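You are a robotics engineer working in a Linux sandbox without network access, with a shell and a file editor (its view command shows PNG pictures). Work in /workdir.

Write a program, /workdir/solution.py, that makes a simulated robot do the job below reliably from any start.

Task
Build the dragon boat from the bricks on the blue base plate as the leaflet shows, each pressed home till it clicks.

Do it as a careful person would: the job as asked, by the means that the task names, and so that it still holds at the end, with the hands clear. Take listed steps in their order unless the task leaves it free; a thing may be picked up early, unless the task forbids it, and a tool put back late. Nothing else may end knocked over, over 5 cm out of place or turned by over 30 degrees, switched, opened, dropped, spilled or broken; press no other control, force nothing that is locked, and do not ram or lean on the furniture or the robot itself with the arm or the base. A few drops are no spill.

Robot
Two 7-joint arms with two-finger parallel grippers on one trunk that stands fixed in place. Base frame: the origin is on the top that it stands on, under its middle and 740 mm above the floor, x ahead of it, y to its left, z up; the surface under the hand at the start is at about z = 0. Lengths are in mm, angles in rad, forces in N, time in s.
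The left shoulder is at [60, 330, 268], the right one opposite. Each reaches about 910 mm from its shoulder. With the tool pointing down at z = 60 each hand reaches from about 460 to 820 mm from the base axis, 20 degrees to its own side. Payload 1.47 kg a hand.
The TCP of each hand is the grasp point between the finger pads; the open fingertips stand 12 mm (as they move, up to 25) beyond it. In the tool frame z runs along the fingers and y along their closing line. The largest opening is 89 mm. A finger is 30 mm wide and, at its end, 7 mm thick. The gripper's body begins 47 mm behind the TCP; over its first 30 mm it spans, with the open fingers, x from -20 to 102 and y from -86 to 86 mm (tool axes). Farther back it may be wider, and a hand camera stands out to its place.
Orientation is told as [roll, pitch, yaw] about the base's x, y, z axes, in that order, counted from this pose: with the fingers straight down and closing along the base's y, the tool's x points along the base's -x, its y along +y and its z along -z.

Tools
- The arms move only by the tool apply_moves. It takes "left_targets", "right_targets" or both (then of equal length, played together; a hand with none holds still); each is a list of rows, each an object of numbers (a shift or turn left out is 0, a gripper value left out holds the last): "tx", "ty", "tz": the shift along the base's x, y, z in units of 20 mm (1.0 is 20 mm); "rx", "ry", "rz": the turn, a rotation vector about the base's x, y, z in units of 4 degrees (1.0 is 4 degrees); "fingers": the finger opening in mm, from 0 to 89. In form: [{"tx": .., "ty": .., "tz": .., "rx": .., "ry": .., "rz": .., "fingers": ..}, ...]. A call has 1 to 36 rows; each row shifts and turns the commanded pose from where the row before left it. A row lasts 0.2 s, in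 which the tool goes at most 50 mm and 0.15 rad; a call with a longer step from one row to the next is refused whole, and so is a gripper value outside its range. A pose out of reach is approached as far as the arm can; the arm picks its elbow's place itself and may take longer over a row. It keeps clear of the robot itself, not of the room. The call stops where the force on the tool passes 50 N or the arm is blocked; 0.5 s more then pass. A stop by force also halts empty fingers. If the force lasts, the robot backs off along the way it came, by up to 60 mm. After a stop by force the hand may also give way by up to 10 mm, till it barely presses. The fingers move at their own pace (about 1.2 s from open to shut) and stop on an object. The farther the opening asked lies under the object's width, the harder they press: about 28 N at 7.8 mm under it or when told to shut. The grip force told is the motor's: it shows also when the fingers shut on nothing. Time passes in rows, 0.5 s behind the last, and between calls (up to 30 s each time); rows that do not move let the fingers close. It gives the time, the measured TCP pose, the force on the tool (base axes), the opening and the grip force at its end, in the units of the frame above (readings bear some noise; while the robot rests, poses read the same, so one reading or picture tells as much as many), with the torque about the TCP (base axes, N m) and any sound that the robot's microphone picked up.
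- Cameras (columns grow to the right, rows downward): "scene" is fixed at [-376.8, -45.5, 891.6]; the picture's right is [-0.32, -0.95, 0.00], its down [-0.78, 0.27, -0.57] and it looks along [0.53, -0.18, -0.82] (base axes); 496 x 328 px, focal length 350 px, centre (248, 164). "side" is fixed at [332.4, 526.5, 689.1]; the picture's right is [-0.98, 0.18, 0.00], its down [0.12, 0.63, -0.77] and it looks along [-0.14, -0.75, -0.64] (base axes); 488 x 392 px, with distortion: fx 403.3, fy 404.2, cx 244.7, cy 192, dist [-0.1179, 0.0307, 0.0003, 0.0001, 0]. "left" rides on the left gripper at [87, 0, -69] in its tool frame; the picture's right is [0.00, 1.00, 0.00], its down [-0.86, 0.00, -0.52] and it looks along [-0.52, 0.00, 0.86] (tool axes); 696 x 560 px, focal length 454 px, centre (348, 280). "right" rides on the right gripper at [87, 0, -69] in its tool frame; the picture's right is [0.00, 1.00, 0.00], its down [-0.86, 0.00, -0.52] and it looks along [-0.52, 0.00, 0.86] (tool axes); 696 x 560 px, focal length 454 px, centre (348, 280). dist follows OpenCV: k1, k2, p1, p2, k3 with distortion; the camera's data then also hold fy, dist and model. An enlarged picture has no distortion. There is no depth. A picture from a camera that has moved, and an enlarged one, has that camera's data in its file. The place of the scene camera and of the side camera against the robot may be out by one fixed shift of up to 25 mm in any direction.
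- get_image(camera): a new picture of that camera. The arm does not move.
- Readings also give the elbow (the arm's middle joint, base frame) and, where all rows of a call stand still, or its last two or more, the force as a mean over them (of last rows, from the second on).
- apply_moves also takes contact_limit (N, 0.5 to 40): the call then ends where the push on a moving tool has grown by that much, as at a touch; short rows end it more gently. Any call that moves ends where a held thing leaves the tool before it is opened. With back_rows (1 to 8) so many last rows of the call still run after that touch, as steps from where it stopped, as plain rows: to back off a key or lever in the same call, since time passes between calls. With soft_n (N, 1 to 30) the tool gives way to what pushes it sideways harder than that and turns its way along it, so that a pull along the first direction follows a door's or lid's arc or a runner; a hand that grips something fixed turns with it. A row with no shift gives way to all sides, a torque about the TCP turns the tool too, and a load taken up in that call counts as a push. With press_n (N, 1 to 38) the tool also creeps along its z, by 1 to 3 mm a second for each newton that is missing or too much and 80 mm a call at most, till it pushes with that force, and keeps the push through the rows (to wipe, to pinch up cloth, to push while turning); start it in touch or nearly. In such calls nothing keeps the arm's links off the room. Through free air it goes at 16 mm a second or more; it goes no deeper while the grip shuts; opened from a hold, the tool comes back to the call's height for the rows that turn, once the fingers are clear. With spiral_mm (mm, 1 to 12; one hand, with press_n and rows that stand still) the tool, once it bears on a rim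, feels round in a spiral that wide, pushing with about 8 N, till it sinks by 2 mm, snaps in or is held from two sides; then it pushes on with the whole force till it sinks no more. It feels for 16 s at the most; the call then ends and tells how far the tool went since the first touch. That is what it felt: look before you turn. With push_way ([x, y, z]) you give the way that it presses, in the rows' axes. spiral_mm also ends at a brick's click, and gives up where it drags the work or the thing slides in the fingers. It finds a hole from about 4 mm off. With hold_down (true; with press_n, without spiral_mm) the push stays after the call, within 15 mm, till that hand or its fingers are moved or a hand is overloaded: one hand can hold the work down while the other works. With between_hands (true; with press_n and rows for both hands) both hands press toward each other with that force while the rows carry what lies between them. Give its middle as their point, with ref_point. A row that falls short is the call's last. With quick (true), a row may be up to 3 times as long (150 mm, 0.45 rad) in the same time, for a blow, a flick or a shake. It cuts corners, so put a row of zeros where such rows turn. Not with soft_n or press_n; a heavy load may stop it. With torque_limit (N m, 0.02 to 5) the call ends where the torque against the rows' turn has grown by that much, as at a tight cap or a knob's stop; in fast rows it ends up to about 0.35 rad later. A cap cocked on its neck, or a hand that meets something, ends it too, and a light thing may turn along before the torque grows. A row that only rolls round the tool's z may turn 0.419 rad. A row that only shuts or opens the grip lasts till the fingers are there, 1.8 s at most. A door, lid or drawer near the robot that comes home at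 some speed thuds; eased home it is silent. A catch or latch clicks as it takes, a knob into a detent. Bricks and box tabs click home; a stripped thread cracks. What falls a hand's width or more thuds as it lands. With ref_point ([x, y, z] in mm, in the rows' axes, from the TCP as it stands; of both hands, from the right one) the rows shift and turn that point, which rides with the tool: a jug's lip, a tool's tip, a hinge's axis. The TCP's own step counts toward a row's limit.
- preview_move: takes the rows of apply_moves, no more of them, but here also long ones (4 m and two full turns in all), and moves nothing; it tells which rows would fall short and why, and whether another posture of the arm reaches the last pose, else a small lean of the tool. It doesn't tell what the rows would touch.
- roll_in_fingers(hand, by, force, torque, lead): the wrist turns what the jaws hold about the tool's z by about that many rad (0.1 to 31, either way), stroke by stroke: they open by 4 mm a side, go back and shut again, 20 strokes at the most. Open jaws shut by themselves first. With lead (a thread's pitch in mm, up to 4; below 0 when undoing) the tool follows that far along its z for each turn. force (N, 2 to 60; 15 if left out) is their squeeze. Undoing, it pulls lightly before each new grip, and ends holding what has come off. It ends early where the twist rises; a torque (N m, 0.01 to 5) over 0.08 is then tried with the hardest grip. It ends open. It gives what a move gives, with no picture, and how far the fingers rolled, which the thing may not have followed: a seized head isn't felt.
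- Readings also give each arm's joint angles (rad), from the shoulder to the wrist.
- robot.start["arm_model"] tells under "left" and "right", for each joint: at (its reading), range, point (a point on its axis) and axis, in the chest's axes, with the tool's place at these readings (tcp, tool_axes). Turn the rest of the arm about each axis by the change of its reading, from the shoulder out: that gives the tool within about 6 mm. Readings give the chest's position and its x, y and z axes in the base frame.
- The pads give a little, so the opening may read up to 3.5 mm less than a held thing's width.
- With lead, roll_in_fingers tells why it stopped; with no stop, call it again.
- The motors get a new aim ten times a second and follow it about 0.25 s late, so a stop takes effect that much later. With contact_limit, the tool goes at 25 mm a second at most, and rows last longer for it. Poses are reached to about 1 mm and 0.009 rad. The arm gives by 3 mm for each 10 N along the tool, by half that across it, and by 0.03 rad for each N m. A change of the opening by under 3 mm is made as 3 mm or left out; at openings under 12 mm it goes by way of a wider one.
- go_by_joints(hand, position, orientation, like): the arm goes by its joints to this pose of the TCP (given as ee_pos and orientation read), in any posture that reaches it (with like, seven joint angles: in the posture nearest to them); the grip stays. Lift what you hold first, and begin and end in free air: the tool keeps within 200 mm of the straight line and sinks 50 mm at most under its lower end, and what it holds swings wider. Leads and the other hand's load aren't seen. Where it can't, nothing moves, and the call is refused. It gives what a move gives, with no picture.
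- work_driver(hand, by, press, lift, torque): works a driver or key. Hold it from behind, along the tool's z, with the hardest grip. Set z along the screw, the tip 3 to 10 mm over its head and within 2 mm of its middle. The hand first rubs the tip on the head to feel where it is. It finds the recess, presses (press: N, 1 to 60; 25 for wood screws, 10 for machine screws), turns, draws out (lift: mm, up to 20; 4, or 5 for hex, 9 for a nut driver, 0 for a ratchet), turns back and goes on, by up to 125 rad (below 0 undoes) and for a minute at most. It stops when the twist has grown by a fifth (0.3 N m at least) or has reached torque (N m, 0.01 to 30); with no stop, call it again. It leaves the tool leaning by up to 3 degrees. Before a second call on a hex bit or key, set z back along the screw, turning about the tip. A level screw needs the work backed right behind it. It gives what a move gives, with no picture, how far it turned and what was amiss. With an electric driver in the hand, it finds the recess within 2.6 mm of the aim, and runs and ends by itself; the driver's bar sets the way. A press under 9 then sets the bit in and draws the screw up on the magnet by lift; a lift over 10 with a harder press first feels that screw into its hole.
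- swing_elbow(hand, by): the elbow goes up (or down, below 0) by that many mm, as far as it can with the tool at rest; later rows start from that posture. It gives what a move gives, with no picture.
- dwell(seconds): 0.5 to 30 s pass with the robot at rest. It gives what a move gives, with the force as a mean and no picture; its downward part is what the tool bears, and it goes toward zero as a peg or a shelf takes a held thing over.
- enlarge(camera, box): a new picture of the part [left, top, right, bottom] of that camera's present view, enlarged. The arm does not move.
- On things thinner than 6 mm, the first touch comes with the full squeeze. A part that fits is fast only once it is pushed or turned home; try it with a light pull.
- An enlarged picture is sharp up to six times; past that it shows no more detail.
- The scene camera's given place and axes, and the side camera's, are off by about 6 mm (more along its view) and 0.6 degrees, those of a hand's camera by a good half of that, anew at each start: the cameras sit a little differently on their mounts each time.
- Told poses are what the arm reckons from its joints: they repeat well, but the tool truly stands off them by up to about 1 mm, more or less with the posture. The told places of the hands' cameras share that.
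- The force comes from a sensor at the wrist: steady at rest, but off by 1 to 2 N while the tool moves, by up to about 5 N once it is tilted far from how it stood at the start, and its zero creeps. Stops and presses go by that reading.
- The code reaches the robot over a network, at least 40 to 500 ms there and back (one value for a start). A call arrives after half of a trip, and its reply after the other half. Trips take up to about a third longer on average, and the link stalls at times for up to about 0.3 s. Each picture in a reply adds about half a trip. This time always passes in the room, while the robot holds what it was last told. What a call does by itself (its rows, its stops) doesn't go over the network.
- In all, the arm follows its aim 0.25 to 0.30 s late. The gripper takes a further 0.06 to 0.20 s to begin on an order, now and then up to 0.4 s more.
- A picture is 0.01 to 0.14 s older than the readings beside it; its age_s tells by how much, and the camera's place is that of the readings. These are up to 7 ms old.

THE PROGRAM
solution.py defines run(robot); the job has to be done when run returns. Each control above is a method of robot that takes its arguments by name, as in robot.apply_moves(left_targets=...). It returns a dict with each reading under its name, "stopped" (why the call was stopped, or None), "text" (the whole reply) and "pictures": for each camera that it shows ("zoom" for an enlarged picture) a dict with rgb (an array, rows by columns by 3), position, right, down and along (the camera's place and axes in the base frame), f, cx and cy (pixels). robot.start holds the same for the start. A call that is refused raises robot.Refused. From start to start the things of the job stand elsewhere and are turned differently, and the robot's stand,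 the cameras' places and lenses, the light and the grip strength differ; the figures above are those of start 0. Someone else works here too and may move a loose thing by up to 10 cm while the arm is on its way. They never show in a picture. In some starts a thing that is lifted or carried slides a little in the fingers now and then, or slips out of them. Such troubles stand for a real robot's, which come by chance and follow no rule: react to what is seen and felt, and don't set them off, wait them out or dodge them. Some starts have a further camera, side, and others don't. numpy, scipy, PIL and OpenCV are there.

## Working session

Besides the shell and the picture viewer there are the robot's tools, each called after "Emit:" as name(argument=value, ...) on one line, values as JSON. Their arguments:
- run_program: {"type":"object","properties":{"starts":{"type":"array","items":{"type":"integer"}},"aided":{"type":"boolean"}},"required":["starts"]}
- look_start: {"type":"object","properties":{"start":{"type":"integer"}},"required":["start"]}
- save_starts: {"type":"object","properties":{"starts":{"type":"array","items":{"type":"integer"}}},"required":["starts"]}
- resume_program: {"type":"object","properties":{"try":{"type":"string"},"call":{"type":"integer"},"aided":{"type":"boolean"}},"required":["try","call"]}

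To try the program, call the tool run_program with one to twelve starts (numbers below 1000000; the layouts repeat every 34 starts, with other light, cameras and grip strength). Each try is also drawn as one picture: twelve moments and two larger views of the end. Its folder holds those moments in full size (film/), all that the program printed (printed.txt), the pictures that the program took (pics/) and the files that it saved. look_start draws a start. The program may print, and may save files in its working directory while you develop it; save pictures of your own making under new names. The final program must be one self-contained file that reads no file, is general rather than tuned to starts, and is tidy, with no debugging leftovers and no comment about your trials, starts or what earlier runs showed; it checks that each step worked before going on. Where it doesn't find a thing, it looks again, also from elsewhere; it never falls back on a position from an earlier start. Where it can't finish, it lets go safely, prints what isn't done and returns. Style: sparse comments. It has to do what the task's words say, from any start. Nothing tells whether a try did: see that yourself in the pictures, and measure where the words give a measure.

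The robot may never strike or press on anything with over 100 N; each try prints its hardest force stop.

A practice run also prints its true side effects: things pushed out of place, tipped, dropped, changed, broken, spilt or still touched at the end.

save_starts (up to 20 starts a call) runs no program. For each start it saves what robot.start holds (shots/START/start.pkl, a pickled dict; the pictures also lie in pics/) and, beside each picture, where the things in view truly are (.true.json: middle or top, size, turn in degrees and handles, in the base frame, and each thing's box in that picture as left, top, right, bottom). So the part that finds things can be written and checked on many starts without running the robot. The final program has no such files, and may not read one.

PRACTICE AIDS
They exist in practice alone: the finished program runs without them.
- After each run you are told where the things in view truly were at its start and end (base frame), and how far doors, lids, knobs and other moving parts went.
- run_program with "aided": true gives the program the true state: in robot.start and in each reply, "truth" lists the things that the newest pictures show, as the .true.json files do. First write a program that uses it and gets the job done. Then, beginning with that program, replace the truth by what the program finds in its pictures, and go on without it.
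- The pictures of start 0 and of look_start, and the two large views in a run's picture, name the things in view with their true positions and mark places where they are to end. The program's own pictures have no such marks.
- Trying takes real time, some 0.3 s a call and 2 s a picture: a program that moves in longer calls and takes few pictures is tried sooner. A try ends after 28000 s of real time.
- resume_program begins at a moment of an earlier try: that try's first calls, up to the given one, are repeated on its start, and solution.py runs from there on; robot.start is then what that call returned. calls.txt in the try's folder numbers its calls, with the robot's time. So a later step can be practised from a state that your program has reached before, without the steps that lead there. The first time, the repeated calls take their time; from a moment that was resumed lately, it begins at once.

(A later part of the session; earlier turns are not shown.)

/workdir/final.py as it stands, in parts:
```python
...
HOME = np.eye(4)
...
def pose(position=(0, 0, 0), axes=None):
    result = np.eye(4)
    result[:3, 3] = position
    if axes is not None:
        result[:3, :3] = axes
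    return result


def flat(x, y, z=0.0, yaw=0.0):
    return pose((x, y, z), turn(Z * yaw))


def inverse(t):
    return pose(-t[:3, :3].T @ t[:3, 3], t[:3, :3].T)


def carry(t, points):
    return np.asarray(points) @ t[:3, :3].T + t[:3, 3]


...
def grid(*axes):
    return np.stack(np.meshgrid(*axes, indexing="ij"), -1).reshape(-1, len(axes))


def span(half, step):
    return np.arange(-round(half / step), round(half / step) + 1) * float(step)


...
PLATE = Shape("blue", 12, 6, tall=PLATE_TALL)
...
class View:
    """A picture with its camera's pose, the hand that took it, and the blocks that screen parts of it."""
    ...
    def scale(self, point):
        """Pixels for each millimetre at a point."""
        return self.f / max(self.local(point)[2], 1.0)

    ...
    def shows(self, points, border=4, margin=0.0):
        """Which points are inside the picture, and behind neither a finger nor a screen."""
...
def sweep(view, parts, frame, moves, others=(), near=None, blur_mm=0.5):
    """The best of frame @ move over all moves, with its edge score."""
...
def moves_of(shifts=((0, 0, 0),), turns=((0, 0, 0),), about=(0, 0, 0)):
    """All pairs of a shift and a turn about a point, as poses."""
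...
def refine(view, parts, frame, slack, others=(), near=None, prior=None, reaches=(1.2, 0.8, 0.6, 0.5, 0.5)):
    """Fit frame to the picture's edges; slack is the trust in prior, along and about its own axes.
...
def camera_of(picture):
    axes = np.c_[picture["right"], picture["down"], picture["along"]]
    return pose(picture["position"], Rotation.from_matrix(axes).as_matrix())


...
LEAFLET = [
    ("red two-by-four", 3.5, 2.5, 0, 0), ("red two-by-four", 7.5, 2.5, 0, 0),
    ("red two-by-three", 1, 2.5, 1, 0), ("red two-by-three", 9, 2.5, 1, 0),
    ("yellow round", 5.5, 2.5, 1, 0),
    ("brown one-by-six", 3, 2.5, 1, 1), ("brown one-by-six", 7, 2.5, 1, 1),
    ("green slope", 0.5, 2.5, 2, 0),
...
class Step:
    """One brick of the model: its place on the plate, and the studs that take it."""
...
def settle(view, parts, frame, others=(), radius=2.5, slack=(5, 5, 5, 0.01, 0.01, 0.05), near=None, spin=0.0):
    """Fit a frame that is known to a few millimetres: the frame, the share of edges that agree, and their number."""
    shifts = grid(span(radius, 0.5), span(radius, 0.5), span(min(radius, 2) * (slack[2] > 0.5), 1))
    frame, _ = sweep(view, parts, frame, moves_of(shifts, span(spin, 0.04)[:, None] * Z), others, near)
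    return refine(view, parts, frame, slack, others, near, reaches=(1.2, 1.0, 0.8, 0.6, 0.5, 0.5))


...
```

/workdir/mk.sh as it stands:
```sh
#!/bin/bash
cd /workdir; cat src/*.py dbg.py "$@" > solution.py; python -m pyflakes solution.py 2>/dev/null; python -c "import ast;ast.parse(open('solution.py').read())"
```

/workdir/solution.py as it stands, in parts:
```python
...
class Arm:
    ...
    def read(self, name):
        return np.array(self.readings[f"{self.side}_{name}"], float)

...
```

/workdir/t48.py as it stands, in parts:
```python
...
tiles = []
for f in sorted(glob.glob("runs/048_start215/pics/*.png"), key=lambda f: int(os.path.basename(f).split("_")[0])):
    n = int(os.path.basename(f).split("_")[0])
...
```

Emit:
run_program(starts=[219,220,221,225,226,227,228,230,231,245,249,232])

```text
start 219: the program ran to its end; ended at 1002 s after 784 calls; force stops 0; side effects: none; picture: runs/052_start219/film.png
truly, at the start (base frame, mm): blue base plate middle [161.0, 21.0, 5.0], turned -172.0 degrees; red two-by-four brick middle [-4.0, 202.0, 12.0], turned 4.0 degrees; red two-by-four brick middle [156.0, 270.0, 12.0], turned 123.0 degrees; red two-by-three brick middle [167.0, -499.0, 12.0], turned 117.0 degrees; red two-by-three brick middle [352.0, -156.0, 12.0], turned -83.0 degrees; yellow round brick middle [121.0, -205.0, 12.0], turned 133.0 degrees; brown one-by-six brick middle [201.0, -128.0, 12.0], turned 143.0 degrees; brown one-by-six brick middle [225.0, 159.0, 12.0], turned -89.0 degrees; green two-by-two sloped brick middle [291.0, -249.0, 12.0], turned -77.0 degrees; green two-by-two brick middle [172.0, -269.0, 12.0], turned 117.0 degrees; green two-by-three brick middle [19.0, -198.0, 12.0], turned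 76.0 degrees; orange two-by-two sloped brick middle [279.0, -426.0, 12.0], turned 100.0 degrees; white round brick middle [244.0, 260.0, 12.0], turned -58.0 degrees; white round brick middle [274.0, 200.0, 12.0], turned -61.0 degrees; leaflet middle [519.0, -85.0, 133.0], turned -86.0 degrees
truly, at the end (base frame, mm): blue base plate middle [188.0, 19.0, 5.0], turned 171.0 degrees; red two-by-four brick middle [219.0, 14.0, 18.0], turned 171.0 degrees; red two-by-four brick middle [156.0, 24.0, 18.0], turned 171.0 degrees; red two-by-three brick middle [132.0, 28.0, 37.0], turned 171.0 degrees; red two-by-three brick middle [259.0, 7.0, 37.0], turned -9.0 degrees; yellow round brick middle [188.0, 19.0, 37.0], turned 81.0 degrees; brown one-by-six brick middle [164.0, 23.0, 37.0], turned -99.0 degrees; brown one-by-six brick middle [227.0, 13.0, 37.0], turned -99.0 degrees; green two-by-two sloped brick middle [267.0, 6.0, 56.0], turned 171.0 degrees; green two-by-two brick middle [124.0, 29.0, 57.0], turned 81.0 degrees; green two-by-three brick middle [117.0, 31.0, 76.0], turned -9.0 degrees; orange two-by-two sloped brick middle [140.0, 27.0, 95.0], turned -9.0 degrees; white round brick middle [115.0, 23.0, 95.0], turned -160.0 degrees; white round brick middle [118.0, 39.0, 95.0], turned -159.0 degrees
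After 0 bricks: the fingers did not get the brick.
After 0 bricks: the robot refused a move: it found no way there; nothing moved.
The dragon boat is built: all bricks have clicked home.

start 220: the program ran to its end; ended at 1866 s after 1301 calls; force stops 0; side effects: none; picture: runs/052_start220/film.png
truly, at the start (base frame, mm): blue base plate middle [322.0, -412.0, 5.0], turned 117.0 degrees; red two-by-four brick middle [302.0, -147.0, 12.0], turned -101.0 degrees; red two-by-four brick middle [192.0, 134.0, 12.0], turned 96.0 degrees; red two-by-three brick middle [415.0, -93.0, 12.0], turned 83.0 degrees; red two-by-three brick middle [167.0, -113.0, 12.0], turned 130.0 degrees; yellow round brick middle [577.0, -227.0, 12.0], turned -158.0 degrees; brown one-by-six brick middle [442.0, -249.0, 12.0], turned -8.0 degrees; brown one-by-six brick middle [79.0, 155.0, 12.0], turned -141.0 degrees; green two-by-two sloped brick middle [527.0, -364.0, 12.0], turned 77.0 degrees; green two-by-two brick middle [578.0, -322.0, 12.0], turned -17.0 degrees; green two-by-three brick middle [189.0, -239.0, 12.0], turned -20.0 degrees; orange two-by-two sloped brick middle [351.0, -39.0, 12.0], turned -8.0 degrees; white round brick middle [284.0, -26.0, 12.0], turned 166.0 degrees; white round brick middle [101.0, -50.0, 12.0], turned 64.0 degrees; leaflet middle [533.0, 53.0, 133.0], turned -41.0 degrees
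truly, at the end (base frame, mm): blue base plate middle [312.0, -410.0, 5.0], turned 120.0 degrees; red two-by-four brick middle [296.0, -383.0, 18.0], turned 120.0 degrees; red two-by-four brick middle [328.0, -438.0, 18.0], turned 120.0 degrees; red two-by-three brick middle [276.0, -348.0, 37.0], turned 120.0 degrees; red two-by-three brick middle [340.0, -459.0, 38.0], turned 120.0 degrees; yellow round brick middle [312.0, -410.0, 37.0], turned -150.0 degrees; brown one-by-six brick middle [292.0, -376.0, 37.0], turned -150.0 degrees; brown one-by-six brick middle [324.0, -431.0, 37.0], turned -150.0 degrees; green two-by-two sloped brick middle [272.0, -341.0, 57.0], turned -60.0 degrees; green two-by-two brick middle [344.0, -467.0, 56.0], turned -150.0 degrees; green two-by-three brick middle [349.0, -475.0, 75.0], turned -60.0 degrees; orange two-by-two sloped brick middle [337.0, -454.0, 96.0], turned 120.0 degrees; white round brick middle [342.0, -479.0, 95.0], turned 113.0 degrees; white round brick middle [356.0, -471.0, 95.0], turned 34.0 degrees
Not finished. Not set in: none. Set in but not heard to click: 1.

start 221: the program ran to its end; ended at 1365 s after 1106 calls; force stops 0; side effects: none; picture: runs/052_start221/film.png
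truly, at the start (base frame, mm): blue base plate middle [428.0, -279.0, 5.0], turned 57.0 degrees; red two-by-four brick middle [15.0, -208.0, 12.0], turned -25.0 degrees; red two-by-four brick middle [319.0, -104.0, 12.0], turned -33.0 degrees; red two-by-three brick middle [515.0, -394.0, 12.0], turned -40.0 degrees; red two-by-three brick middle [310.0, -187.0, 12.0], turned 106.0 degrees; yellow round brick middle [618.0, -251.0, 12.0], turned 122.0 degrees; brown one-by-six brick middle [299.0, -405.0, 12.0], turned 37.0 degrees; brown one-by-six brick middle [209.0, -79.0, 12.0], turned 140.0 degrees; green two-by-two sloped brick middle [368.0, -531.0, 12.0], turned 56.0 degrees; green two-by-two brick middle [636.0, -337.0, 12.0], turned 42.0 degrees; green two-by-three brick middle [598.0, -443.0, 12.0], turned 1.0 degrees; orange two-by-two sloped brick middle [422.0, -427.0, 12.0], turned 134.0 degrees; white round brick middle [161.0, 77.0, 12.0], turned -129.0 degrees; leaflet middle [446.0, 67.0, 133.0], turned -51.0 degrees
truly, at the end (base frame, mm): blue base plate middle [417.0, -282.0, 5.0], turned 56.0 degrees; red two-by-four brick middle [435.0, -255.0, 18.0], turned -124.0 degrees; red two-by-four brick middle [400.0, -308.0, 18.0], turned -124.0 degrees; red two-by-three brick middle [377.0, -341.0, 38.0], turned 56.0 degrees; red two-by-three brick middle [448.0, -235.0, 37.0], turned -124.0 degrees; yellow round brick middle [417.0, -282.0, 37.0], turned 56.0 degrees; brown one-by-six brick middle [431.0, -262.0, 37.0], turned -34.0 degrees; brown one-by-six brick middle [395.0, -315.0, 37.0], turned 146.0 degrees; green two-by-two sloped brick middle [373.0, -348.0, 57.0], turned 56.0 degrees; green two-by-two brick middle [453.0,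 -228.0, 57.0], turned 56.0 degrees; green two-by-three brick middle [457.0, -222.0, 76.0], turned 56.0 degrees; orange two-by-two sloped brick middle [444.0, -242.0, 95.0], turned -123.0 degrees; white round brick middle [451.0, -217.0, 95.0], turned -131.0 degrees; white round brick middle [464.0, -226.0, 95.0], turned 69.0 degrees
The dragon boat is built: all bricks have clicked home.

start 225: the program ran to its end; ended at 1223 s after 834 calls; force stops 0; side effects: none; picture: runs/052_start225/film.png
truly, at the start (base frame, mm): blue base plate middle [275.0, -68.0, 5.0], turned -41.0 degrees; red two-by-four brick middle [93.0, -211.0, 12.0], turned -156.0 degrees; red two-by-four brick middle [111.0, 198.0, 12.0], turned -169.0 degrees; red two-by-three brick middle [434.0, -384.0, 12.0], turned -38.0 degrees; red two-by-three brick middle [180.0, 62.0, 12.0], turned -83.0 degrees; yellow round brick middle [492.0, -286.0, 12.0], turned -48.0 degrees; brown one-by-six brick middle [203.0, -230.0, 12.0], turned -85.0 degrees; brown one-by-six brick middle [-97.0, -55.0, 12.0], turned 5.0 degrees; green two-by-two sloped brick middle [348.0, -294.0, 12.0], turned 160.0 degrees; green two-by-two brick middle [476.0, -205.0, 12.0], turned -165.0 degrees; green two-by-three brick middle [180.0, -357.0, 12.0], turned 21.0 degrees; orange two-by-two sloped brick middle [251.0, -294.0, 12.0], turned 87.0 degrees; white round brick middle [187.0, -136.0, 12.0], turned -33.0 degrees; white round brick middle [128.0, -63.0, 12.0], turned -166.0 degrees; leaflet middle [493.0, 43.0, 133.0], turned -46.0 degrees
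truly, at the end (base frame, mm): blue base plate middle [269.0, -66.0, 5.0], turned -41.0 degrees; red two-by-four brick middle [293.0, -87.0, 18.0], turned -41.0 degrees; red two-by-four brick middle [245.0, -45.0, 18.0], turned -41.0 degrees; red two-by-three brick middle [323.0, -113.0, 37.0], turned 139.0 degrees; red two-by-three brick middle [226.0, -29.0, 37.0], turned 139.0 degrees; yellow round brick middle [269.0, -66.0, 37.0], turned -41.0 degrees; brown one-by-six brick middle [299.0, -92.0, 37.0], turned -131.0 degrees; brown one-by-six brick middle [251.0, -50.0, 37.0], turned -131.0 degrees; green two-by-two sloped brick middle [329.0, -118.0, 57.0], turned 139.0 degrees; green two-by-two brick middle [220.0, -24.0, 57.0], turned -41.0 degrees; green two-by-three brick middle [214.0, -19.0, 76.0], turned -41.0 degrees; orange two-by-two sloped brick middle [232.0, -35.0, 95.0], turned -41.0 degrees; white round brick middle [209.0, -25.0, 95.0], turned 109.0 degrees; white round brick middle [219.0, -13.0, 95.0], turned -55.0 degrees
After 6 bricks: the robot refused a move: it found no way there; nothing moved.
After 6 bricks: the robot refused a move: it found no way there; nothing moved.
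The dragon boat is built: all bricks have clicked home.

start 226: the program ran to its end; ended at 1166 s after 957 calls; force stops 0; side effects: none; picture: runs/052_start226/film.png
truly, at the start (base frame, mm): blue base plate middle [447.0, 196.0, 5.0], turned -51.0 degrees; red two-by-four brick middle [597.0, 328.0, 12.0], turned -14.0 degrees; red two-by-four brick middle [240.0, 300.0, 12.0], turned 89.0 degrees; red two-by-three brick middle [315.0, 128.0, 12.0], turned 176.0 degrees; red two-by-three brick middle [572.0, 537.0, 12.0], turned 26.0 degrees; yellow round brick middle [106.0, 20.0, 12.0], turned -125.0 degrees; brown one-by-six brick middle [33.0, 130.0, 12.0], turned -67.0 degrees; brown one-by-six brick middle [461.0, 570.0, 12.0], turned 140.0 degrees; green two-by-two sloped brick middle [211.0, 171.0, 12.0], turned -108.0 degrees; green two-by-two brick middle [304.0, -25.0, 12.0], turned -1.0 degrees; green two-by-three brick middle [152.0, -31.0, 12.0], turned -171.0 degrees; orange two-by-two sloped brick middle [282.0, 68.0, 12.0], turned -90.0 degrees; white round brick middle [576.0, 469.0, 12.0], turned 110.0 degrees; white round brick middle [653.0, 354.0, 12.0], turned 97.0 degrees; leaflet middle [601.0, 23.0, 133.0], turned -134.0 degrees
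truly, at the end (base frame, mm): blue base plate middle [443.0, 195.0, 5.0], turned -51.0 degrees; red two-by-four brick middle [423.0, 220.0, 18.0], turned -51.0 degrees; red two-by-four brick middle [463.0, 170.0, 18.0], turned -51.0 degrees; red two-by-three brick middle [478.0, 151.0, 37.0], turned -51.0 degrees; red two-by-three brick middle [398.0, 251.0, 37.0], turned -51.0 degrees; yellow round brick middle [443.0, 195.0, 37.0], turned -141.0 degrees; brown one-by-six brick middle [458.0, 176.0, 37.0], turned 39.0 degrees; brown one-by-six brick middle [418.0, 226.0, 37.0], turned -141.0 degrees; green two-by-two sloped brick middle [393.0, 258.0, 57.0], turned -51.0 degrees; green two-by-two brick middle [483.0, 145.0, 57.0], turned 39.0 degrees; green two-by-three brick middle [488.0, 138.0, 76.0], turned -51.0 degrees; orange two-by-two sloped brick middle [473.0, 157.0, 95.0], turned 128.0 degrees; white round brick middle [482.0, 133.0, 95.0], turned -121.0 degrees; white round brick middle [494.0, 143.0, 95.0], turned 170.0 degrees
After 5 bricks: a brick underneath came loose.
After 7 bricks: the fingers did not get the brick.
The dragon boat is built: all bricks have clicked home.

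start 227: the program ran to its end; ended at 1229 s after 805 calls; force stops 0; side effects: none; picture: runs/052_start227/film.png
truly, at the start (base frame, mm): blue base plate middle [334.0, -75.0, 5.0], turned 32.0 degrees; red two-by-four brick middle [226.0, 261.0, 12.0], turned 140.0 degrees; red two-by-four brick middle [218.0, 390.0, 12.0], turned 174.0 degrees; red two-by-three brick middle [99.0, -14.0, 12.0], turned -104.0 degrees; red two-by-three brick middle [446.0, 224.0, 12.0], turned 153.0 degrees; yellow round brick middle [332.0, -207.0, 12.0], turned -142.0 degrees; brown one-by-six brick middle [249.0, -248.0, 12.0], turned 78.0 degrees; brown one-by-six brick middle [28.0, 152.0, 12.0], turned 94.0 degrees; green two-by-two sloped brick middle [317.0, -292.0, 12.0], turned -149.0 degrees; green two-by-two brick middle [420.0, -264.0, 12.0], turned -76.0 degrees; green two-by-three brick middle [181.0, -286.0, 12.0], turned -110.0 degrees; orange two-by-two sloped brick middle [139.0, -78.0, 12.0], turned -40.0 degrees; white round brick middle [220.0, 131.0, 12.0], turned -100.0 degrees; white round brick middle [319.0, 315.0, 12.0], turned -38.0 degrees; leaflet middle [580.0, -51.0, 133.0], turned -90.0 degrees; bulb holder middle [290.0, -1025.0, 11.0], turned -90.0 degrees
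truly, at the end (base frame, mm): blue base plate middle [331.0, -75.0, 5.0], turned 32.0 degrees; red two-by-four brick middle [304.0, -92.0, 18.0], turned 32.0 degrees; red two-by-four brick middle [358.0, -58.0, 18.0], turned -148.0 degrees; red two-by-three brick middle [379.0, -45.0, 37.0], turned -148.0 degrees; red two-by-three brick middle [270.0, -113.0, 37.0], turned 32.0 degrees; yellow round brick middle [331.0, -75.0, 37.0], turned 122.0 degrees; brown one-by-six brick middle [297.0, -96.0, 37.0], turned 122.0 degrees; brown one-by-six brick middle [351.0, -62.0, 37.0], turned 122.0 degrees; green two-by-two sloped brick middle [263.0, -117.0, 57.0], turned 32.0 degrees; green two-by-two brick middle [385.0, -41.0, 57.0], turned -58.0 degrees; green two-by-three brick middle [392.0, -36.0, 76.0], turned 32.0 degrees; orange two-by-two sloped brick middle [372.0, -49.0, 95.0], turned -148.0 degrees; white round brick middle [388.0, -29.0, 95.0], turned 56.0 degrees; white round brick middle [397.0, -43.0, 95.0], turned 19.0 degrees
After 6 bricks: the brick slipped out of the fingers.
The dragon boat is built: all bricks have clicked home.

start 228: the program ran to its end; ended at 1227 s after 781 calls; force stops 0; side effects: none; picture: runs/052_start228/film.png
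truly, at the start (base frame, mm): blue base plate middle [285.0, 30.0, 5.0], turned 68.0 degrees; red two-by-four brick middle [214.0, 530.0, 12.0], turned -113.0 degrees; red two-by-four brick middle [291.0, 354.0, 12.0], turned 135.0 degrees; red two-by-three brick middle [116.0, -192.0, 12.0], turned -104.0 degrees; red two-by-three brick middle [303.0, 224.0, 12.0], turned -12.0 degrees; yellow round brick middle [261.0, -223.0, 12.0], turned -177.0 degrees; brown one-by-six brick middle [340.0, -290.0, 12.0], turned -23.0 degrees; brown one-by-six brick middle [328.0, 453.0, 12.0], turned -5.0 degrees; green two-by-two sloped brick middle [249.0, -142.0, 12.0], turned 7.0 degrees; green two-by-two brick middle [262.0, -363.0, 12.0], turned 145.0 degrees; green two-by-three brick middle [133.0, -80.0, 12.0], turned -32.0 degrees; orange two-by-two sloped brick middle [409.0, 130.0, 12.0], turned -35.0 degrees; white round brick middle [249.0, 254.0, 12.0], turned -160.0 degrees; white round brick middle [129.0, 116.0, 12.0], turned -103.0 degrees; leaflet middle [561.0, 66.0, 133.0], turned -86.0 degrees
truly, at the end (base frame, mm): blue base plate middle [278.0, 30.0, 5.0], turned 69.0 degrees; red two-by-four brick middle [266.0, 0.0, 18.0], turned 69.0 degrees; red two-by-four brick middle [290.0, 59.0, 18.0], turned -111.0 degrees; red two-by-three brick middle [258.0, -23.0, 37.0], turned -111.0 degrees; red two-by-three brick middle [304.0, 97.0, 37.0], turned -111.0 degrees; yellow round brick middle [278.0, 30.0, 37.0], turned 69.0 degrees; brown one-by-six brick middle [293.0, 67.0, 37.0], turned -21.0 degrees; brown one-by-six brick middle [269.0, 7.0, 37.0], turned 159.0 degrees; green two-by-two sloped brick middle [307.0, 104.0, 57.0], turned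 -111.0 degrees; green two-by-two brick middle [255.0, -30.0, 57.0], turned -21.0 degrees; green two-by-three brick middle [252.0, -38.0, 76.0], turned 69.0 degrees; orange two-by-two sloped brick middle [261.0, -15.0, 95.0], turned 69.0 degrees; white round brick middle [259.0, -40.0, 95.0], turned -84.0 degrees; white round brick middle [245.0, -35.0, 95.0], turned -124.0 degrees
After 0 bricks: the brick slipped out of the fingers.
After 0 bricks: the fingers did not get the brick.
The dragon boat is built: all bricks have clicked home.

start 230: the program ran to its end; ended at 1434 s after 1004 calls; force stops 0; side effects: none; picture: runs/052_start230/film.png
truly, at the start (base frame, mm): blue base plate middle [351.0, 35.0, 5.0], turned 60.0 degrees; red two-by-four brick middle [182.0, 374.0, 12.0], turned -10.0 degrees; red two-by-four brick middle [461.0, 348.0, 12.0], turned -44.0 degrees; red two-by-three brick middle [177.0, -30.0, 12.0], turned 70.0 degrees; red two-by-three brick middle [169.0, 142.0, 12.0], turned -119.0 degrees; yellow round brick middle [51.0, -81.0, 12.0], turned 3.0 degrees; brown one-by-six brick middle [204.0, -203.0, 12.0], turned -85.0 degrees; brown one-by-six brick middle [298.0, 245.0, 12.0], turned 166.0 degrees; green two-by-two sloped brick middle [257.0, -141.0, 12.0], turned 61.0 degrees; green two-by-two brick middle [345.0, -144.0, 12.0], turned -36.0 degrees; green two-by-three brick middle [288.0, -351.0, 12.0], turned 122.0 degrees; orange two-by-two sloped brick middle [322.0, -247.0, 12.0], turned -132.0 degrees; white round brick middle [255.0, 373.0, 12.0], turned -7.0 degrees; white round brick middle [438.0, 173.0, 12.0], turned 45.0 degrees; leaflet middle [583.0, -22.0, 133.0], turned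 -90.0 degrees
truly, at the end (base frame, mm): blue base plate middle [343.0, 38.0, 5.0], turned 60.0 degrees; red two-by-four brick middle [327.0, 10.0, 18.0], turned 60.0 degrees; red two-by-four brick middle [359.0, 65.0, 18.0], turned -120.0 degrees; red two-by-three brick middle [379.0, 100.0, 37.0], turned -120.0 degrees; red two-by-three brick middle [315.0, -11.0, 37.0], turned 60.0 degrees; yellow round brick middle [343.0, 38.0, 37.0], turned 60.0 degrees; brown one-by-six brick middle [331.0, 17.0, 37.0], turned -30.0 degrees; brown one-by-six brick middle [363.0, 72.0, 37.0], turned -30.0 degrees; green two-by-two sloped brick middle [383.0, 107.0, 57.0], turned -120.0 degrees; green two-by-two brick middle [311.0, -18.0, 57.0], turned -30.0 degrees; green two-by-three brick middle [307.0, -25.0, 76.0], turned -120.0 degrees; orange two-by-two sloped brick middle [319.0, -4.0, 95.0], turned 60.0 degrees; white round brick middle [314.0, -29.0, 95.0], turned -34.0 degrees; white round brick middle [300.0, -20.0, 95.0], turned 39.0 degrees
The dragon boat is built: all bricks have clicked home.

start 231: the program ran to its end; ended at 1396 s after 1011 calls; force stops 0; side effects: none; picture: runs/052_start231/film.png
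truly, at the start (base frame, mm): blue base plate middle [299.0, 148.0, 5.0], turned -90.0 degrees; red two-by-four brick middle [356.0, 480.0, 12.0], turned -79.0 degrees; red two-by-four brick middle [284.0, 481.0, 12.0], turned -8.0 degrees; red two-by-three brick middle [418.0, 5.0, 12.0], turned 39.0 degrees; red two-by-three brick middle [271.0, 341.0, 12.0], turned -134.0 degrees; yellow round brick middle [239.0, -119.0, 12.0], turned 148.0 degrees; brown one-by-six brick middle [179.0, 48.0, 12.0], turned 166.0 degrees; brown one-by-six brick middle [170.0, 215.0, 12.0], turned -10.0 degrees; green two-by-two sloped brick middle [60.0, -116.0, 12.0], turned -111.0 degrees; green two-by-two brick middle [348.0, -177.0, 12.0], turned 86.0 degrees; green two-by-three brick middle [219.0, -292.0, 12.0], turned -169.0 degrees; orange two-by-two sloped brick middle [446.0, -139.0, 12.0], turned 165.0 degrees; white round brick middle [182.0, 294.0, 12.0], turned -25.0 degrees; white round brick middle [70.0, 512.0, 12.0], turned -59.0 degrees; leaflet middle [563.0, 191.0, 133.0], turned -89.0 degrees
truly, at the end (base frame, mm): blue base plate middle [295.0, 108.0, 5.0], turned -89.0 degrees; red two-by-four brick middle [296.0, 76.0, 18.0], turned -89.0 degrees; red two-by-four brick middle [295.0, 140.0, 18.0], turned -89.0 degrees; red two-by-three brick middle [294.0, 179.0, 37.0], turned 91.0 degrees; red two-by-three brick middle [296.0, 51.0, 37.0], turned -89.0 degrees; yellow round brick middle [295.0, 108.0, 37.0], turned -89.0 degrees; brown one-by-six brick middle [294.0, 147.0, 37.0], turned 1.0 degrees; brown one-by-six brick middle [296.0, 84.0, 37.0], turned 1.0 degrees; green two-by-two sloped brick middle [294.0, 187.0, 57.0], turned -89.0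 degrees; green two-by-two brick middle [296.0, 43.0, 57.0], turned -179.0 degrees; green two-by-three brick middle [296.0, 35.0, 76.0], turned -89.0 degrees; orange two-by-two sloped brick middle [296.0, 59.0, 95.0], turned 91.0 degrees; white round brick middle [304.0, 35.0, 95.0], turned -87.0 degrees; white round brick middle [288.0, 35.0, 95.0], turned -104.0 degrees
After 3 bricks: the fingers did not get the brick.
After 12 bricks: the hand did not get there.
After 12 bricks: the plate is not where it was.
After 11 bricks: the white round brick is not in its place.
After 11 bricks: the brick is not as it was seen before.
The dragon boat is built: all bricks have clicked home.

start 245: the program ran to its end; ended at 992 s after 776 calls; force stops 0; side effects: none; picture: runs/052_start245/film.png
truly, at the start (base frame, mm): blue base plate middle [187.0, -229.0, 5.0], turned -38.0 degrees; red two-by-four brick middle [-137.0, -30.0, 12.0], turned -160.0 degrees; red two-by-four brick middle [101.0, 213.0, 12.0], turned -151.0 degrees; red two-by-three brick middle [348.0, -100.0, 12.0], turned -117.0 degrees; red two-by-three brick middle [129.0, 123.0, 12.0], turned -86.0 degrees; yellow round brick middle [409.0, -582.0, 12.0], turned -160.0 degrees; brown one-by-six brick middle [608.0, -263.0, 12.0], turned -54.0 degrees; brown one-by-six brick middle [144.0, 5.0, 12.0], turned -89.0 degrees; green two-by-two sloped brick middle [449.0, -334.0, 12.0], turned -167.0 degrees; green two-by-two brick middle [332.0, -191.0, 12.0], turned -114.0 degrees; green two-by-three brick middle [216.0, -426.0, 12.0], turned -120.0 degrees; orange two-by-two sloped brick middle [414.0, -123.0, 12.0], turned -89.0 degrees; white round brick middle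 [237.0, -29.0, 12.0], turned -144.0 degrees; white round brick middle [24.0, -144.0, 12.0], turned -174.0 degrees; leaflet middle [467.0, 49.0, 133.0], turned -42.0 degrees
truly, at the end (base frame, mm): blue base plate middle [206.0, -221.0, 5.0], turned -56.0 degrees; red two-by-four brick middle [224.0, -248.0, 18.0], turned -56.0 degrees; red two-by-four brick middle [188.0, -195.0, 18.0], turned 124.0 degrees; red two-by-three brick middle [246.0, -281.0, 37.0], turned 124.0 degrees; red two-by-three brick middle [175.0, -175.0, 37.0], turned 124.0 degrees; yellow round brick middle [206.0, -221.0, 37.0], turned -56.0 degrees; brown one-by-six brick middle [228.0, -255.0, 37.0], turned 34.0 degrees; brown one-by-six brick middle [193.0, -201.0, 37.0], turned -146.0 degrees; green two-by-two sloped brick middle [251.0, -288.0, 56.0], turned 124.0 degrees; green two-by-two brick middle [170.0, -168.0, 57.0], turned -146.0 degrees; green two-by-three brick middle [166.0, -161.0, 76.0], turned -56.0 degrees; orange two-by-two sloped brick middle [179.0, -181.0, 95.0], turned -56.0 degrees; white round brick middle [173.0, -157.0, 95.0], turned -133.0 degrees; white round brick middle [159.0, -166.0, 95.0], turned -44.0 degrees
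After 0 bricks: the robot refused a move: it found no way there; nothing moved.
The dragon boat is built: all bricks have clicked home.

start 249: the program ran to its end; ended at 1110 s after 768 calls; force stops 0; side effects: none; picture: runs/052_start249/film.png
truly, at the start (base frame, mm): blue base plate middle [337.0, 30.0, 5.0], turned -54.0 degrees; red two-by-four brick middle [166.0, 456.0, 12.0], turned -112.0 degrees; red two-by-four brick middle [326.0, 428.0, 12.0], turned -74.0 degrees; red two-by-three brick middle [213.0, 193.0, 12.0], turned 65.0 degrees; red two-by-three brick middle [428.0, 363.0, 12.0], turned -86.0 degrees; yellow round brick middle [277.0, 198.0, 12.0], turned -45.0 degrees; brown one-by-six brick middle [342.0, 256.0, 12.0], turned -2.0 degrees; brown one-by-six brick middle [350.0, 545.0, 12.0], turned 10.0 degrees; green two-by-two sloped brick middle [436.0, -154.0, 12.0], turned 7.0 degrees; green two-by-two brick middle [207.0, 122.0, 12.0], turned 96.0 degrees; green two-by-three brick middle [292.0, -223.0, 12.0], turned 5.0 degrees; orange two-by-two sloped brick middle [383.0, 190.0, 12.0], turned -119.0 degrees; white round brick middle [238.0, 327.0, 12.0], turned -60.0 degrees; white round brick middle [165.0, 536.0, 12.0], turned -39.0 degrees; leaflet middle [584.0, 250.0, 133.0], turned -90.0 degrees
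truly, at the end (base frame, mm): blue base plate middle [327.0, 31.0, 5.0], turned -55.0 degrees; red two-by-four brick middle [309.0, 57.0, 18.0], turned 125.0 degrees; red two-by-four brick middle [346.0, 5.0, 18.0], turned 125.0 degrees; red two-by-three brick middle [295.0, 76.0, 37.0], turned 125.0 degrees; red two-by-three brick middle [369.0, -28.0, 37.0], turned -55.0 degrees; yellow round brick middle [327.0, 31.0, 37.0], turned 35.0 degrees; brown one-by-six brick middle [313.0, 50.0, 37.0], turned 35.0 degrees; brown one-by-six brick middle [350.0, -2.0, 37.0], turned -145.0 degrees; green two-by-two sloped brick middle [374.0, -35.0, 56.0], turned 125.0 degrees; green two-by-two brick middle [290.0, 83.0, 57.0], turned 125.0 degrees; green two-by-three brick middle [285.0, 89.0, 76.0], turned -55.0 degrees; orange two-by-two sloped brick middle [299.0, 70.0, 95.0], turned -55.0 degrees; white round brick middle [279.0, 85.0, 95.0], turned -67.0 degrees; white round brick middle [292.0, 94.0, 95.0], turned 6.0 degrees
After 8 bricks: the fingers did not get the brick.
The dragon boat is built: all bricks have clicked home.

start 232: the program ran to its end; ended at 1042 s after 893 calls; force stops 0; side effects: none; picture: runs/052_start232/film.png
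truly, at the start (base frame, mm): blue base plate middle [388.0, -187.0, 5.0], turned 40.0 degrees; red two-by-four brick middle [209.0, -126.0, 12.0], turned 105.0 degrees; red two-by-four brick middle [113.0, 72.0, 12.0], turned 170.0 degrees; red two-by-three brick middle [257.0, -433.0, 12.0], turned -108.0 degrees; red two-by-three brick middle [285.0, 11.0, 12.0], turned 22.0 degrees; yellow round brick middle [482.0, -533.0, 12.0], turned 32.0 degrees; brown one-by-six brick middle [620.0, -475.0, 12.0], turned 127.0 degrees; brown one-by-six brick middle [91.0, -76.0, 12.0], turned -178.0 degrees; green two-by-two sloped brick middle [497.0, -319.0, 12.0], turned 4.0 degrees; green two-by-two brick middle [225.0, -377.0, 12.0], turned -76.0 degrees; green two-by-three brick middle [405.0, -377.0, 12.0], turned -34.0 degrees; orange two-by-two sloped brick middle [308.0, -141.0, 12.0], turned 48.0 degrees; white round brick middle [346.0, -62.0, 12.0], turned 11.0 degrees; white round brick middle [145.0, 161.0, 12.0], turned -15.0 degrees; leaflet middle [512.0, 13.0, 133.0], turned -44.0 degrees
truly, at the end (base frame, mm): blue base plate middle [385.0, -184.0, 5.0], turned 40.0 degrees; red two-by-four brick middle [360.0, -205.0, 18.0], turned 40.0 degrees; red two-by-four brick middle [409.0, -164.0, 18.0], turned -140.0 degrees; red two-by-three brick middle [428.0, -148.0, 37.0], turned -140.0 degrees; red two-by-three brick middle [329.0, -230.0, 37.0], turned -140.0 degrees; yellow round brick middle [385.0, -184.0, 37.0], turned 40.0 degrees; brown one-by-six brick middle [354.0, -210.0, 37.0], turned -50.0 degrees; brown one-by-six brick middle [403.0, -169.0, 37.0], turned -50.0 degrees; green two-by-two sloped brick middle [323.0, -236.0,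 57.0], turned 40.0 degrees; green two-by-two brick middle [434.0, -143.0, 57.0], turned -140.0 degrees; green two-by-three brick middle [440.0, -138.0, 76.0], turned 40.0 degrees; orange two-by-two sloped brick middle [422.0, -153.0, 95.0], turned -140.0 degrees; white round brick middle [445.0, -144.0, 95.0], turned -126.0 degrees; white round brick middle [435.0, -132.0, 95.0], turned -23.0 degrees
The dragon boat is built: all bricks have clicked home.
```

```bash
cd /workdir && cp solution.py sol_052.py && cp -r src src_052 && cat > t53.py <<'EOF'
import glob, json, os, sys, numpy as np, cv2
from final import *
def load(f):
    j = json.load(open(f[:-4] + ".json")); j["rgb"] = cv2.imread(f)[..., ::-1].copy()
    return View(j, camera_of(j), pose((0, 0, 5000)), 89)
d, x, y, yaw, first = sys.argv[1], *map(float, sys.argv[2:6])
done = []
for e in LEAFLET: done.append(Step(e, done))
built = [(PLATE, HOME)] + [(s.shape, s.at) for s in done]
for f in sorted(glob.glob(d + "/pics/*.png"), key=lambda f: int(os.path.basename(f).split("_")[0])):
    if int(os.path.basename(f).split("_")[0]) < first: continue
    v = load(f); P = flat(x, y, 0, np.radians(yaw))
    if not v.shows(carry(P, PLATE.studs)).sum() > 8: continue
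    P, _ = sweep(v, built, P, moves_of(grid(span(10, 1), span(10, 1), span(9, 1.5))), blur_mm=0.8)
    P, a, _ = settle(v, built, P, slack=(5, 5, 5, .02, .02, .05))
    out = []
    for s in (done[2], done[7], done[3], done[9]):
        others = [(shape, P @ at) for shape, at in built if at is not s.at]
        at, g, n = refine(v, [(s.shape, HOME)], P @ s.at, (.1, .1, 2, .02, .02, .0005), others)
        z = carry(inverse(P @ s.at) @ at, s.shape.cells[[0, -1]] * [1, 0, 0])[:, 2]
        out.append(f"{z[0]:5.2f}/{z[1]:5.2f} n{n}" if n > 60 and g > .55 else "-")
    print(os.path.basename(f), f"{a:.2f} {v.scale(P[:3, 3]):.1f}px |", " | ".join(out))
EOF
python t53.py runs/052_start221 417 -282 56 1020; awk '{print $4}' runs/052_start221/calls.txt | uniq -c | awk '{n+=$1; if ($2=="go_by_joints") printf "%d ", n}'; echo; ./mk.sh
```

```text
1030_right.png 0.70 2.1px |  0.58/ 0.66 n110 | - |  1.35/ 1.05 n125 | -
1061_right.png 0.74 1.7px |  0.08/ 0.08 n133 | -0.00/-0.07 n185 | -0.28/-1.06 n77 |  2.41/ 0.10 n167
1093_right.png 0.82 2.3px |  0.33/ 0.16 n112 | - | - | -
1113_right.png 0.84 2.0px | -0.66/-0.60 n131 | -0.14/-0.21 n185 | -0.18/-0.43 n124 | -
1130_right.png 0.74 2.1px |  0.66/ 0.75 n125 | - | -0.05/-0.20 n110 | -
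1150_right.png 0.87 1.7px |  0.12/ 0.12 n133 | -0.25/-0.25 n185 | -0.41/-0.43 n66 | -0.17/-0.39 n153
6 17 41 48 56 92 102 140 148 177 185 224 232 265 275 322 338 346 409 426 434 454 470 486 494 524 532 571 579 609 619 659 671 710 731 753 771 789 809 831 847 865 889 909 939 967 997 1029 1048 1065 1084 1105 
```

Emit:
run_program(starts=[220,221], aided=true)

```text
start 220: the program ran to its end; ended at 1055 s after 748 calls; force stops 0; side effects: none; picture: runs/053_start220/film.png
truly, at the start (base frame, mm): blue base plate middle [322.0, -412.0, 5.0], turned 117.0 degrees; red two-by-four brick middle [302.0, -147.0, 12.0], turned -101.0 degrees; red two-by-four brick middle [192.0, 134.0, 12.0], turned 96.0 degrees; red two-by-three brick middle [415.0, -93.0, 12.0], turned 83.0 degrees; red two-by-three brick middle [167.0, -113.0, 12.0], turned 130.0 degrees; yellow round brick middle [577.0, -227.0, 12.0], turned -158.0 degrees; brown one-by-six brick middle [442.0, -249.0, 12.0], turned -8.0 degrees; brown one-by-six brick middle [79.0, 155.0, 12.0], turned -141.0 degrees; green two-by-two sloped brick middle [527.0, -364.0, 12.0], turned 77.0 degrees; green two-by-two brick middle [578.0, -322.0, 12.0], turned -17.0 degrees; green two-by-three brick middle [189.0, -239.0, 12.0], turned -20.0 degrees; orange two-by-two sloped brick middle [351.0, -39.0, 12.0], turned -8.0 degrees; white round brick middle [284.0, -26.0, 12.0], turned 166.0 degrees; white round brick middle [101.0, -50.0, 12.0], turned 64.0 degrees; leaflet middle [533.0, 53.0, 133.0], turned -41.0 degrees
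truly, at the end (base frame, mm): blue base plate middle [315.0, -409.0, 5.0], turned 117.0 degrees; red two-by-four brick middle [301.0, -380.0, 18.0], turned 117.0 degrees; red two-by-four brick middle [330.0, -437.0, 18.0], turned 117.0 degrees; red two-by-three brick middle [283.0, -344.0, 37.0], turned 117.0 degrees; red two-by-three brick middle [341.0, -459.0, 37.0], turned 117.0 degrees; yellow round brick middle [315.0, -409.0, 37.0], turned -153.0 degrees; brown one-by-six brick middle [298.0, -373.0, 37.0], turned -153.0 degrees; brown one-by-six brick middle [326.0, -430.0, 37.0], turned -154.0 degrees; green two-by-two sloped brick middle [280.0, -337.0, 56.0], turned -64.0 degrees; green two-by-two brick middle [344.0, -466.0, 57.0], turned -153.0 degrees; green two-by-three brick middle [348.0, -473.0, 76.0], turned -63.0 degrees; orange two-by-two sloped brick middle [337.0, -452.0, 95.0], turned 117.0 degrees; white round brick middle [341.0, -477.0, 95.0], turned 104.0 degrees; white round brick middle [355.0, -470.0, 95.0], turned 26.0 degrees
The dragon boat is built: all bricks have clicked home.

start 221: the program ran to its end; ended at 947 s after 782 calls; force stops 0; side effects: none; picture: runs/053_start221/film.png
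truly, at the start (base frame, mm): blue base plate middle [428.0, -279.0, 5.0], turned 57.0 degrees; red two-by-four brick middle [15.0, -208.0, 12.0], turned -25.0 degrees; red two-by-four brick middle [319.0, -104.0, 12.0], turned -33.0 degrees; red two-by-three brick middle [515.0, -394.0, 12.0], turned -40.0 degrees; red two-by-three brick middle [310.0, -187.0, 12.0], turned 106.0 degrees; yellow round brick middle [618.0, -251.0, 12.0], turned 122.0 degrees; brown one-by-six brick middle [299.0, -405.0, 12.0], turned 37.0 degrees; brown one-by-six brick middle [209.0, -79.0, 12.0], turned 140.0 degrees; green two-by-two sloped brick middle [368.0, -531.0, 12.0], turned 56.0 degrees; green two-by-two brick middle [636.0, -337.0, 12.0], turned 42.0 degrees; green two-by-three brick middle [598.0, -443.0, 12.0], turned 1.0 degrees; orange two-by-two sloped brick middle [422.0, -427.0, 12.0], turned 134.0 degrees; white round brick middle [161.0, 77.0, 12.0], turned -129.0 degrees; leaflet middle [446.0, 67.0, 133.0], turned -51.0 degrees
truly, at the end (base frame, mm): blue base plate middle [421.0, -278.0, 5.0], turned 57.0 degrees; red two-by-four brick middle [438.0, -251.0, 18.0], turned -123.0 degrees; red two-by-four brick middle [403.0, -304.0, 18.0], turned -123.0 degrees; red two-by-three brick middle [381.0, -338.0, 37.0], turned 57.0 degrees; red two-by-three brick middle [451.0, -231.0, 37.0], turned -123.0 degrees; yellow round brick middle [421.0, -278.0, 37.0], turned 57.0 degrees; brown one-by-six brick middle [434.0, -258.0, 37.0], turned -33.0 degrees; brown one-by-six brick middle [399.0, -311.0, 37.0], turned 147.0 degrees; green two-by-two sloped brick middle [377.0, -345.0, 57.0], turned 57.0 degrees; green two-by-two brick middle [455.0,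 -224.0, 57.0], turned -123.0 degrees; green two-by-three brick middle [460.0, -217.0, 76.0], turned 57.0 degrees; orange two-by-two sloped brick middle [447.0, -237.0, 95.0], turned -123.0 degrees; white round brick middle [453.0, -213.0, 95.0], turned -131.0 degrees; white round brick middle [466.0, -222.0, 95.0], turned 78.0 degrees
After 8 bricks: the brick slipped out of the fingers.
The dragon boat is built: all bricks have clicked home.
```

```bash
cd /workdir && cp sol_052.py solution.py && wc solution.py && cmp solution.py final.py && grep -nE "dbg|open\(|pickle|truth|imwrite|\.save\(|note\(|keep\(|dump\(|watch\(|finale\(" solution.py | head -20; ls runs | tail -20; ls src
```

```text
  2411  15125 120966 solution.py
049_start213
049_start215
050_start198
050_start215
051_start200
051_start213
052_start219
052_start220
052_start221
052_start225
052_start226
052_start227
052_start228
052_start230
052_start231
052_start232
052_start245
052_start249
053_start220
053_start221
a_base.py
b_shapes.py
c_view.py
d_chain.py
e_room.py
f_mount.py
g_arm.py
h_model.py
i_find.py
j_turn.py
k_scene.py
l_search.py
m_plan.py
n_build.py
```

```bash
cd /workdir && python -c "import ast;ast.parse(open('solution.py').read());print('parses')" && sed -n 1,30p solution.py && echo ---- && grep -n "#" solution.py | cut -c1-170 | head -80 && echo ---- && grep -niE "\b(trial|start [0-9]|earlier run|run [0-9]|debug|todo)\b" solution.py | head
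```

```text
parses
"""Build the brick dragon boat on the blue base plate."""
from collections import Counter
from contextlib import suppress

import cv2
import numpy as np
from scipy.spatial import ConvexHull
from scipy.spatial.transform import Rotation

PITCH, TALL, PLATE_TALL = 16.0, 19.2, 6.4
STUD_TALL, STUD_R, BORE_R = 4.2, 4.65, 2.95
PLAY, BEVEL, LIP, WALL = 0.1, 0.15, 7.05, 2.8
DOWN = np.diag([-1.0, 1.0, -1.0])
X, Y, Z = np.eye(3)
HOME = np.eye(4)


class Trouble(Exception):
    """A step did not work out."""


class Unseen(Trouble):
    """A whole search did not bring a thing to light."""


class Blocked(Trouble):
    """The arm could not go where it was sent."""


class Refusal(Blocked):
----
872:# The leaflet's bricks in order: name, column and row of the middle, level, quarter turns.
944:        # The studs under which there is no gap all the way down to the plate.
947:        # Pressing a brick down would lever off one under it that reaches far out past its own studs.
1045:# How dark the leaflet's page is, in squares of 20 mm.
2145:                # Once the studs are in, the model follows a move to the side.
----
1428:    def todo(self):
1432:        return Step(self.todo()[0], self.done)
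1575:        return Counter(name for name, *_ in self.todo()) - self.at_hand()
1606:        if self.todo() and self.next_step().name not in self.at_hand():
1664:        names = sorted({name for name, *_ in self.todo() if SHAPES[name].colour == colour})
2352:        elif self.todo():
2407:    missing, unheard = [name for name, *_ in builder.todo()], builder.unheard + max(0, builder.owed())
```

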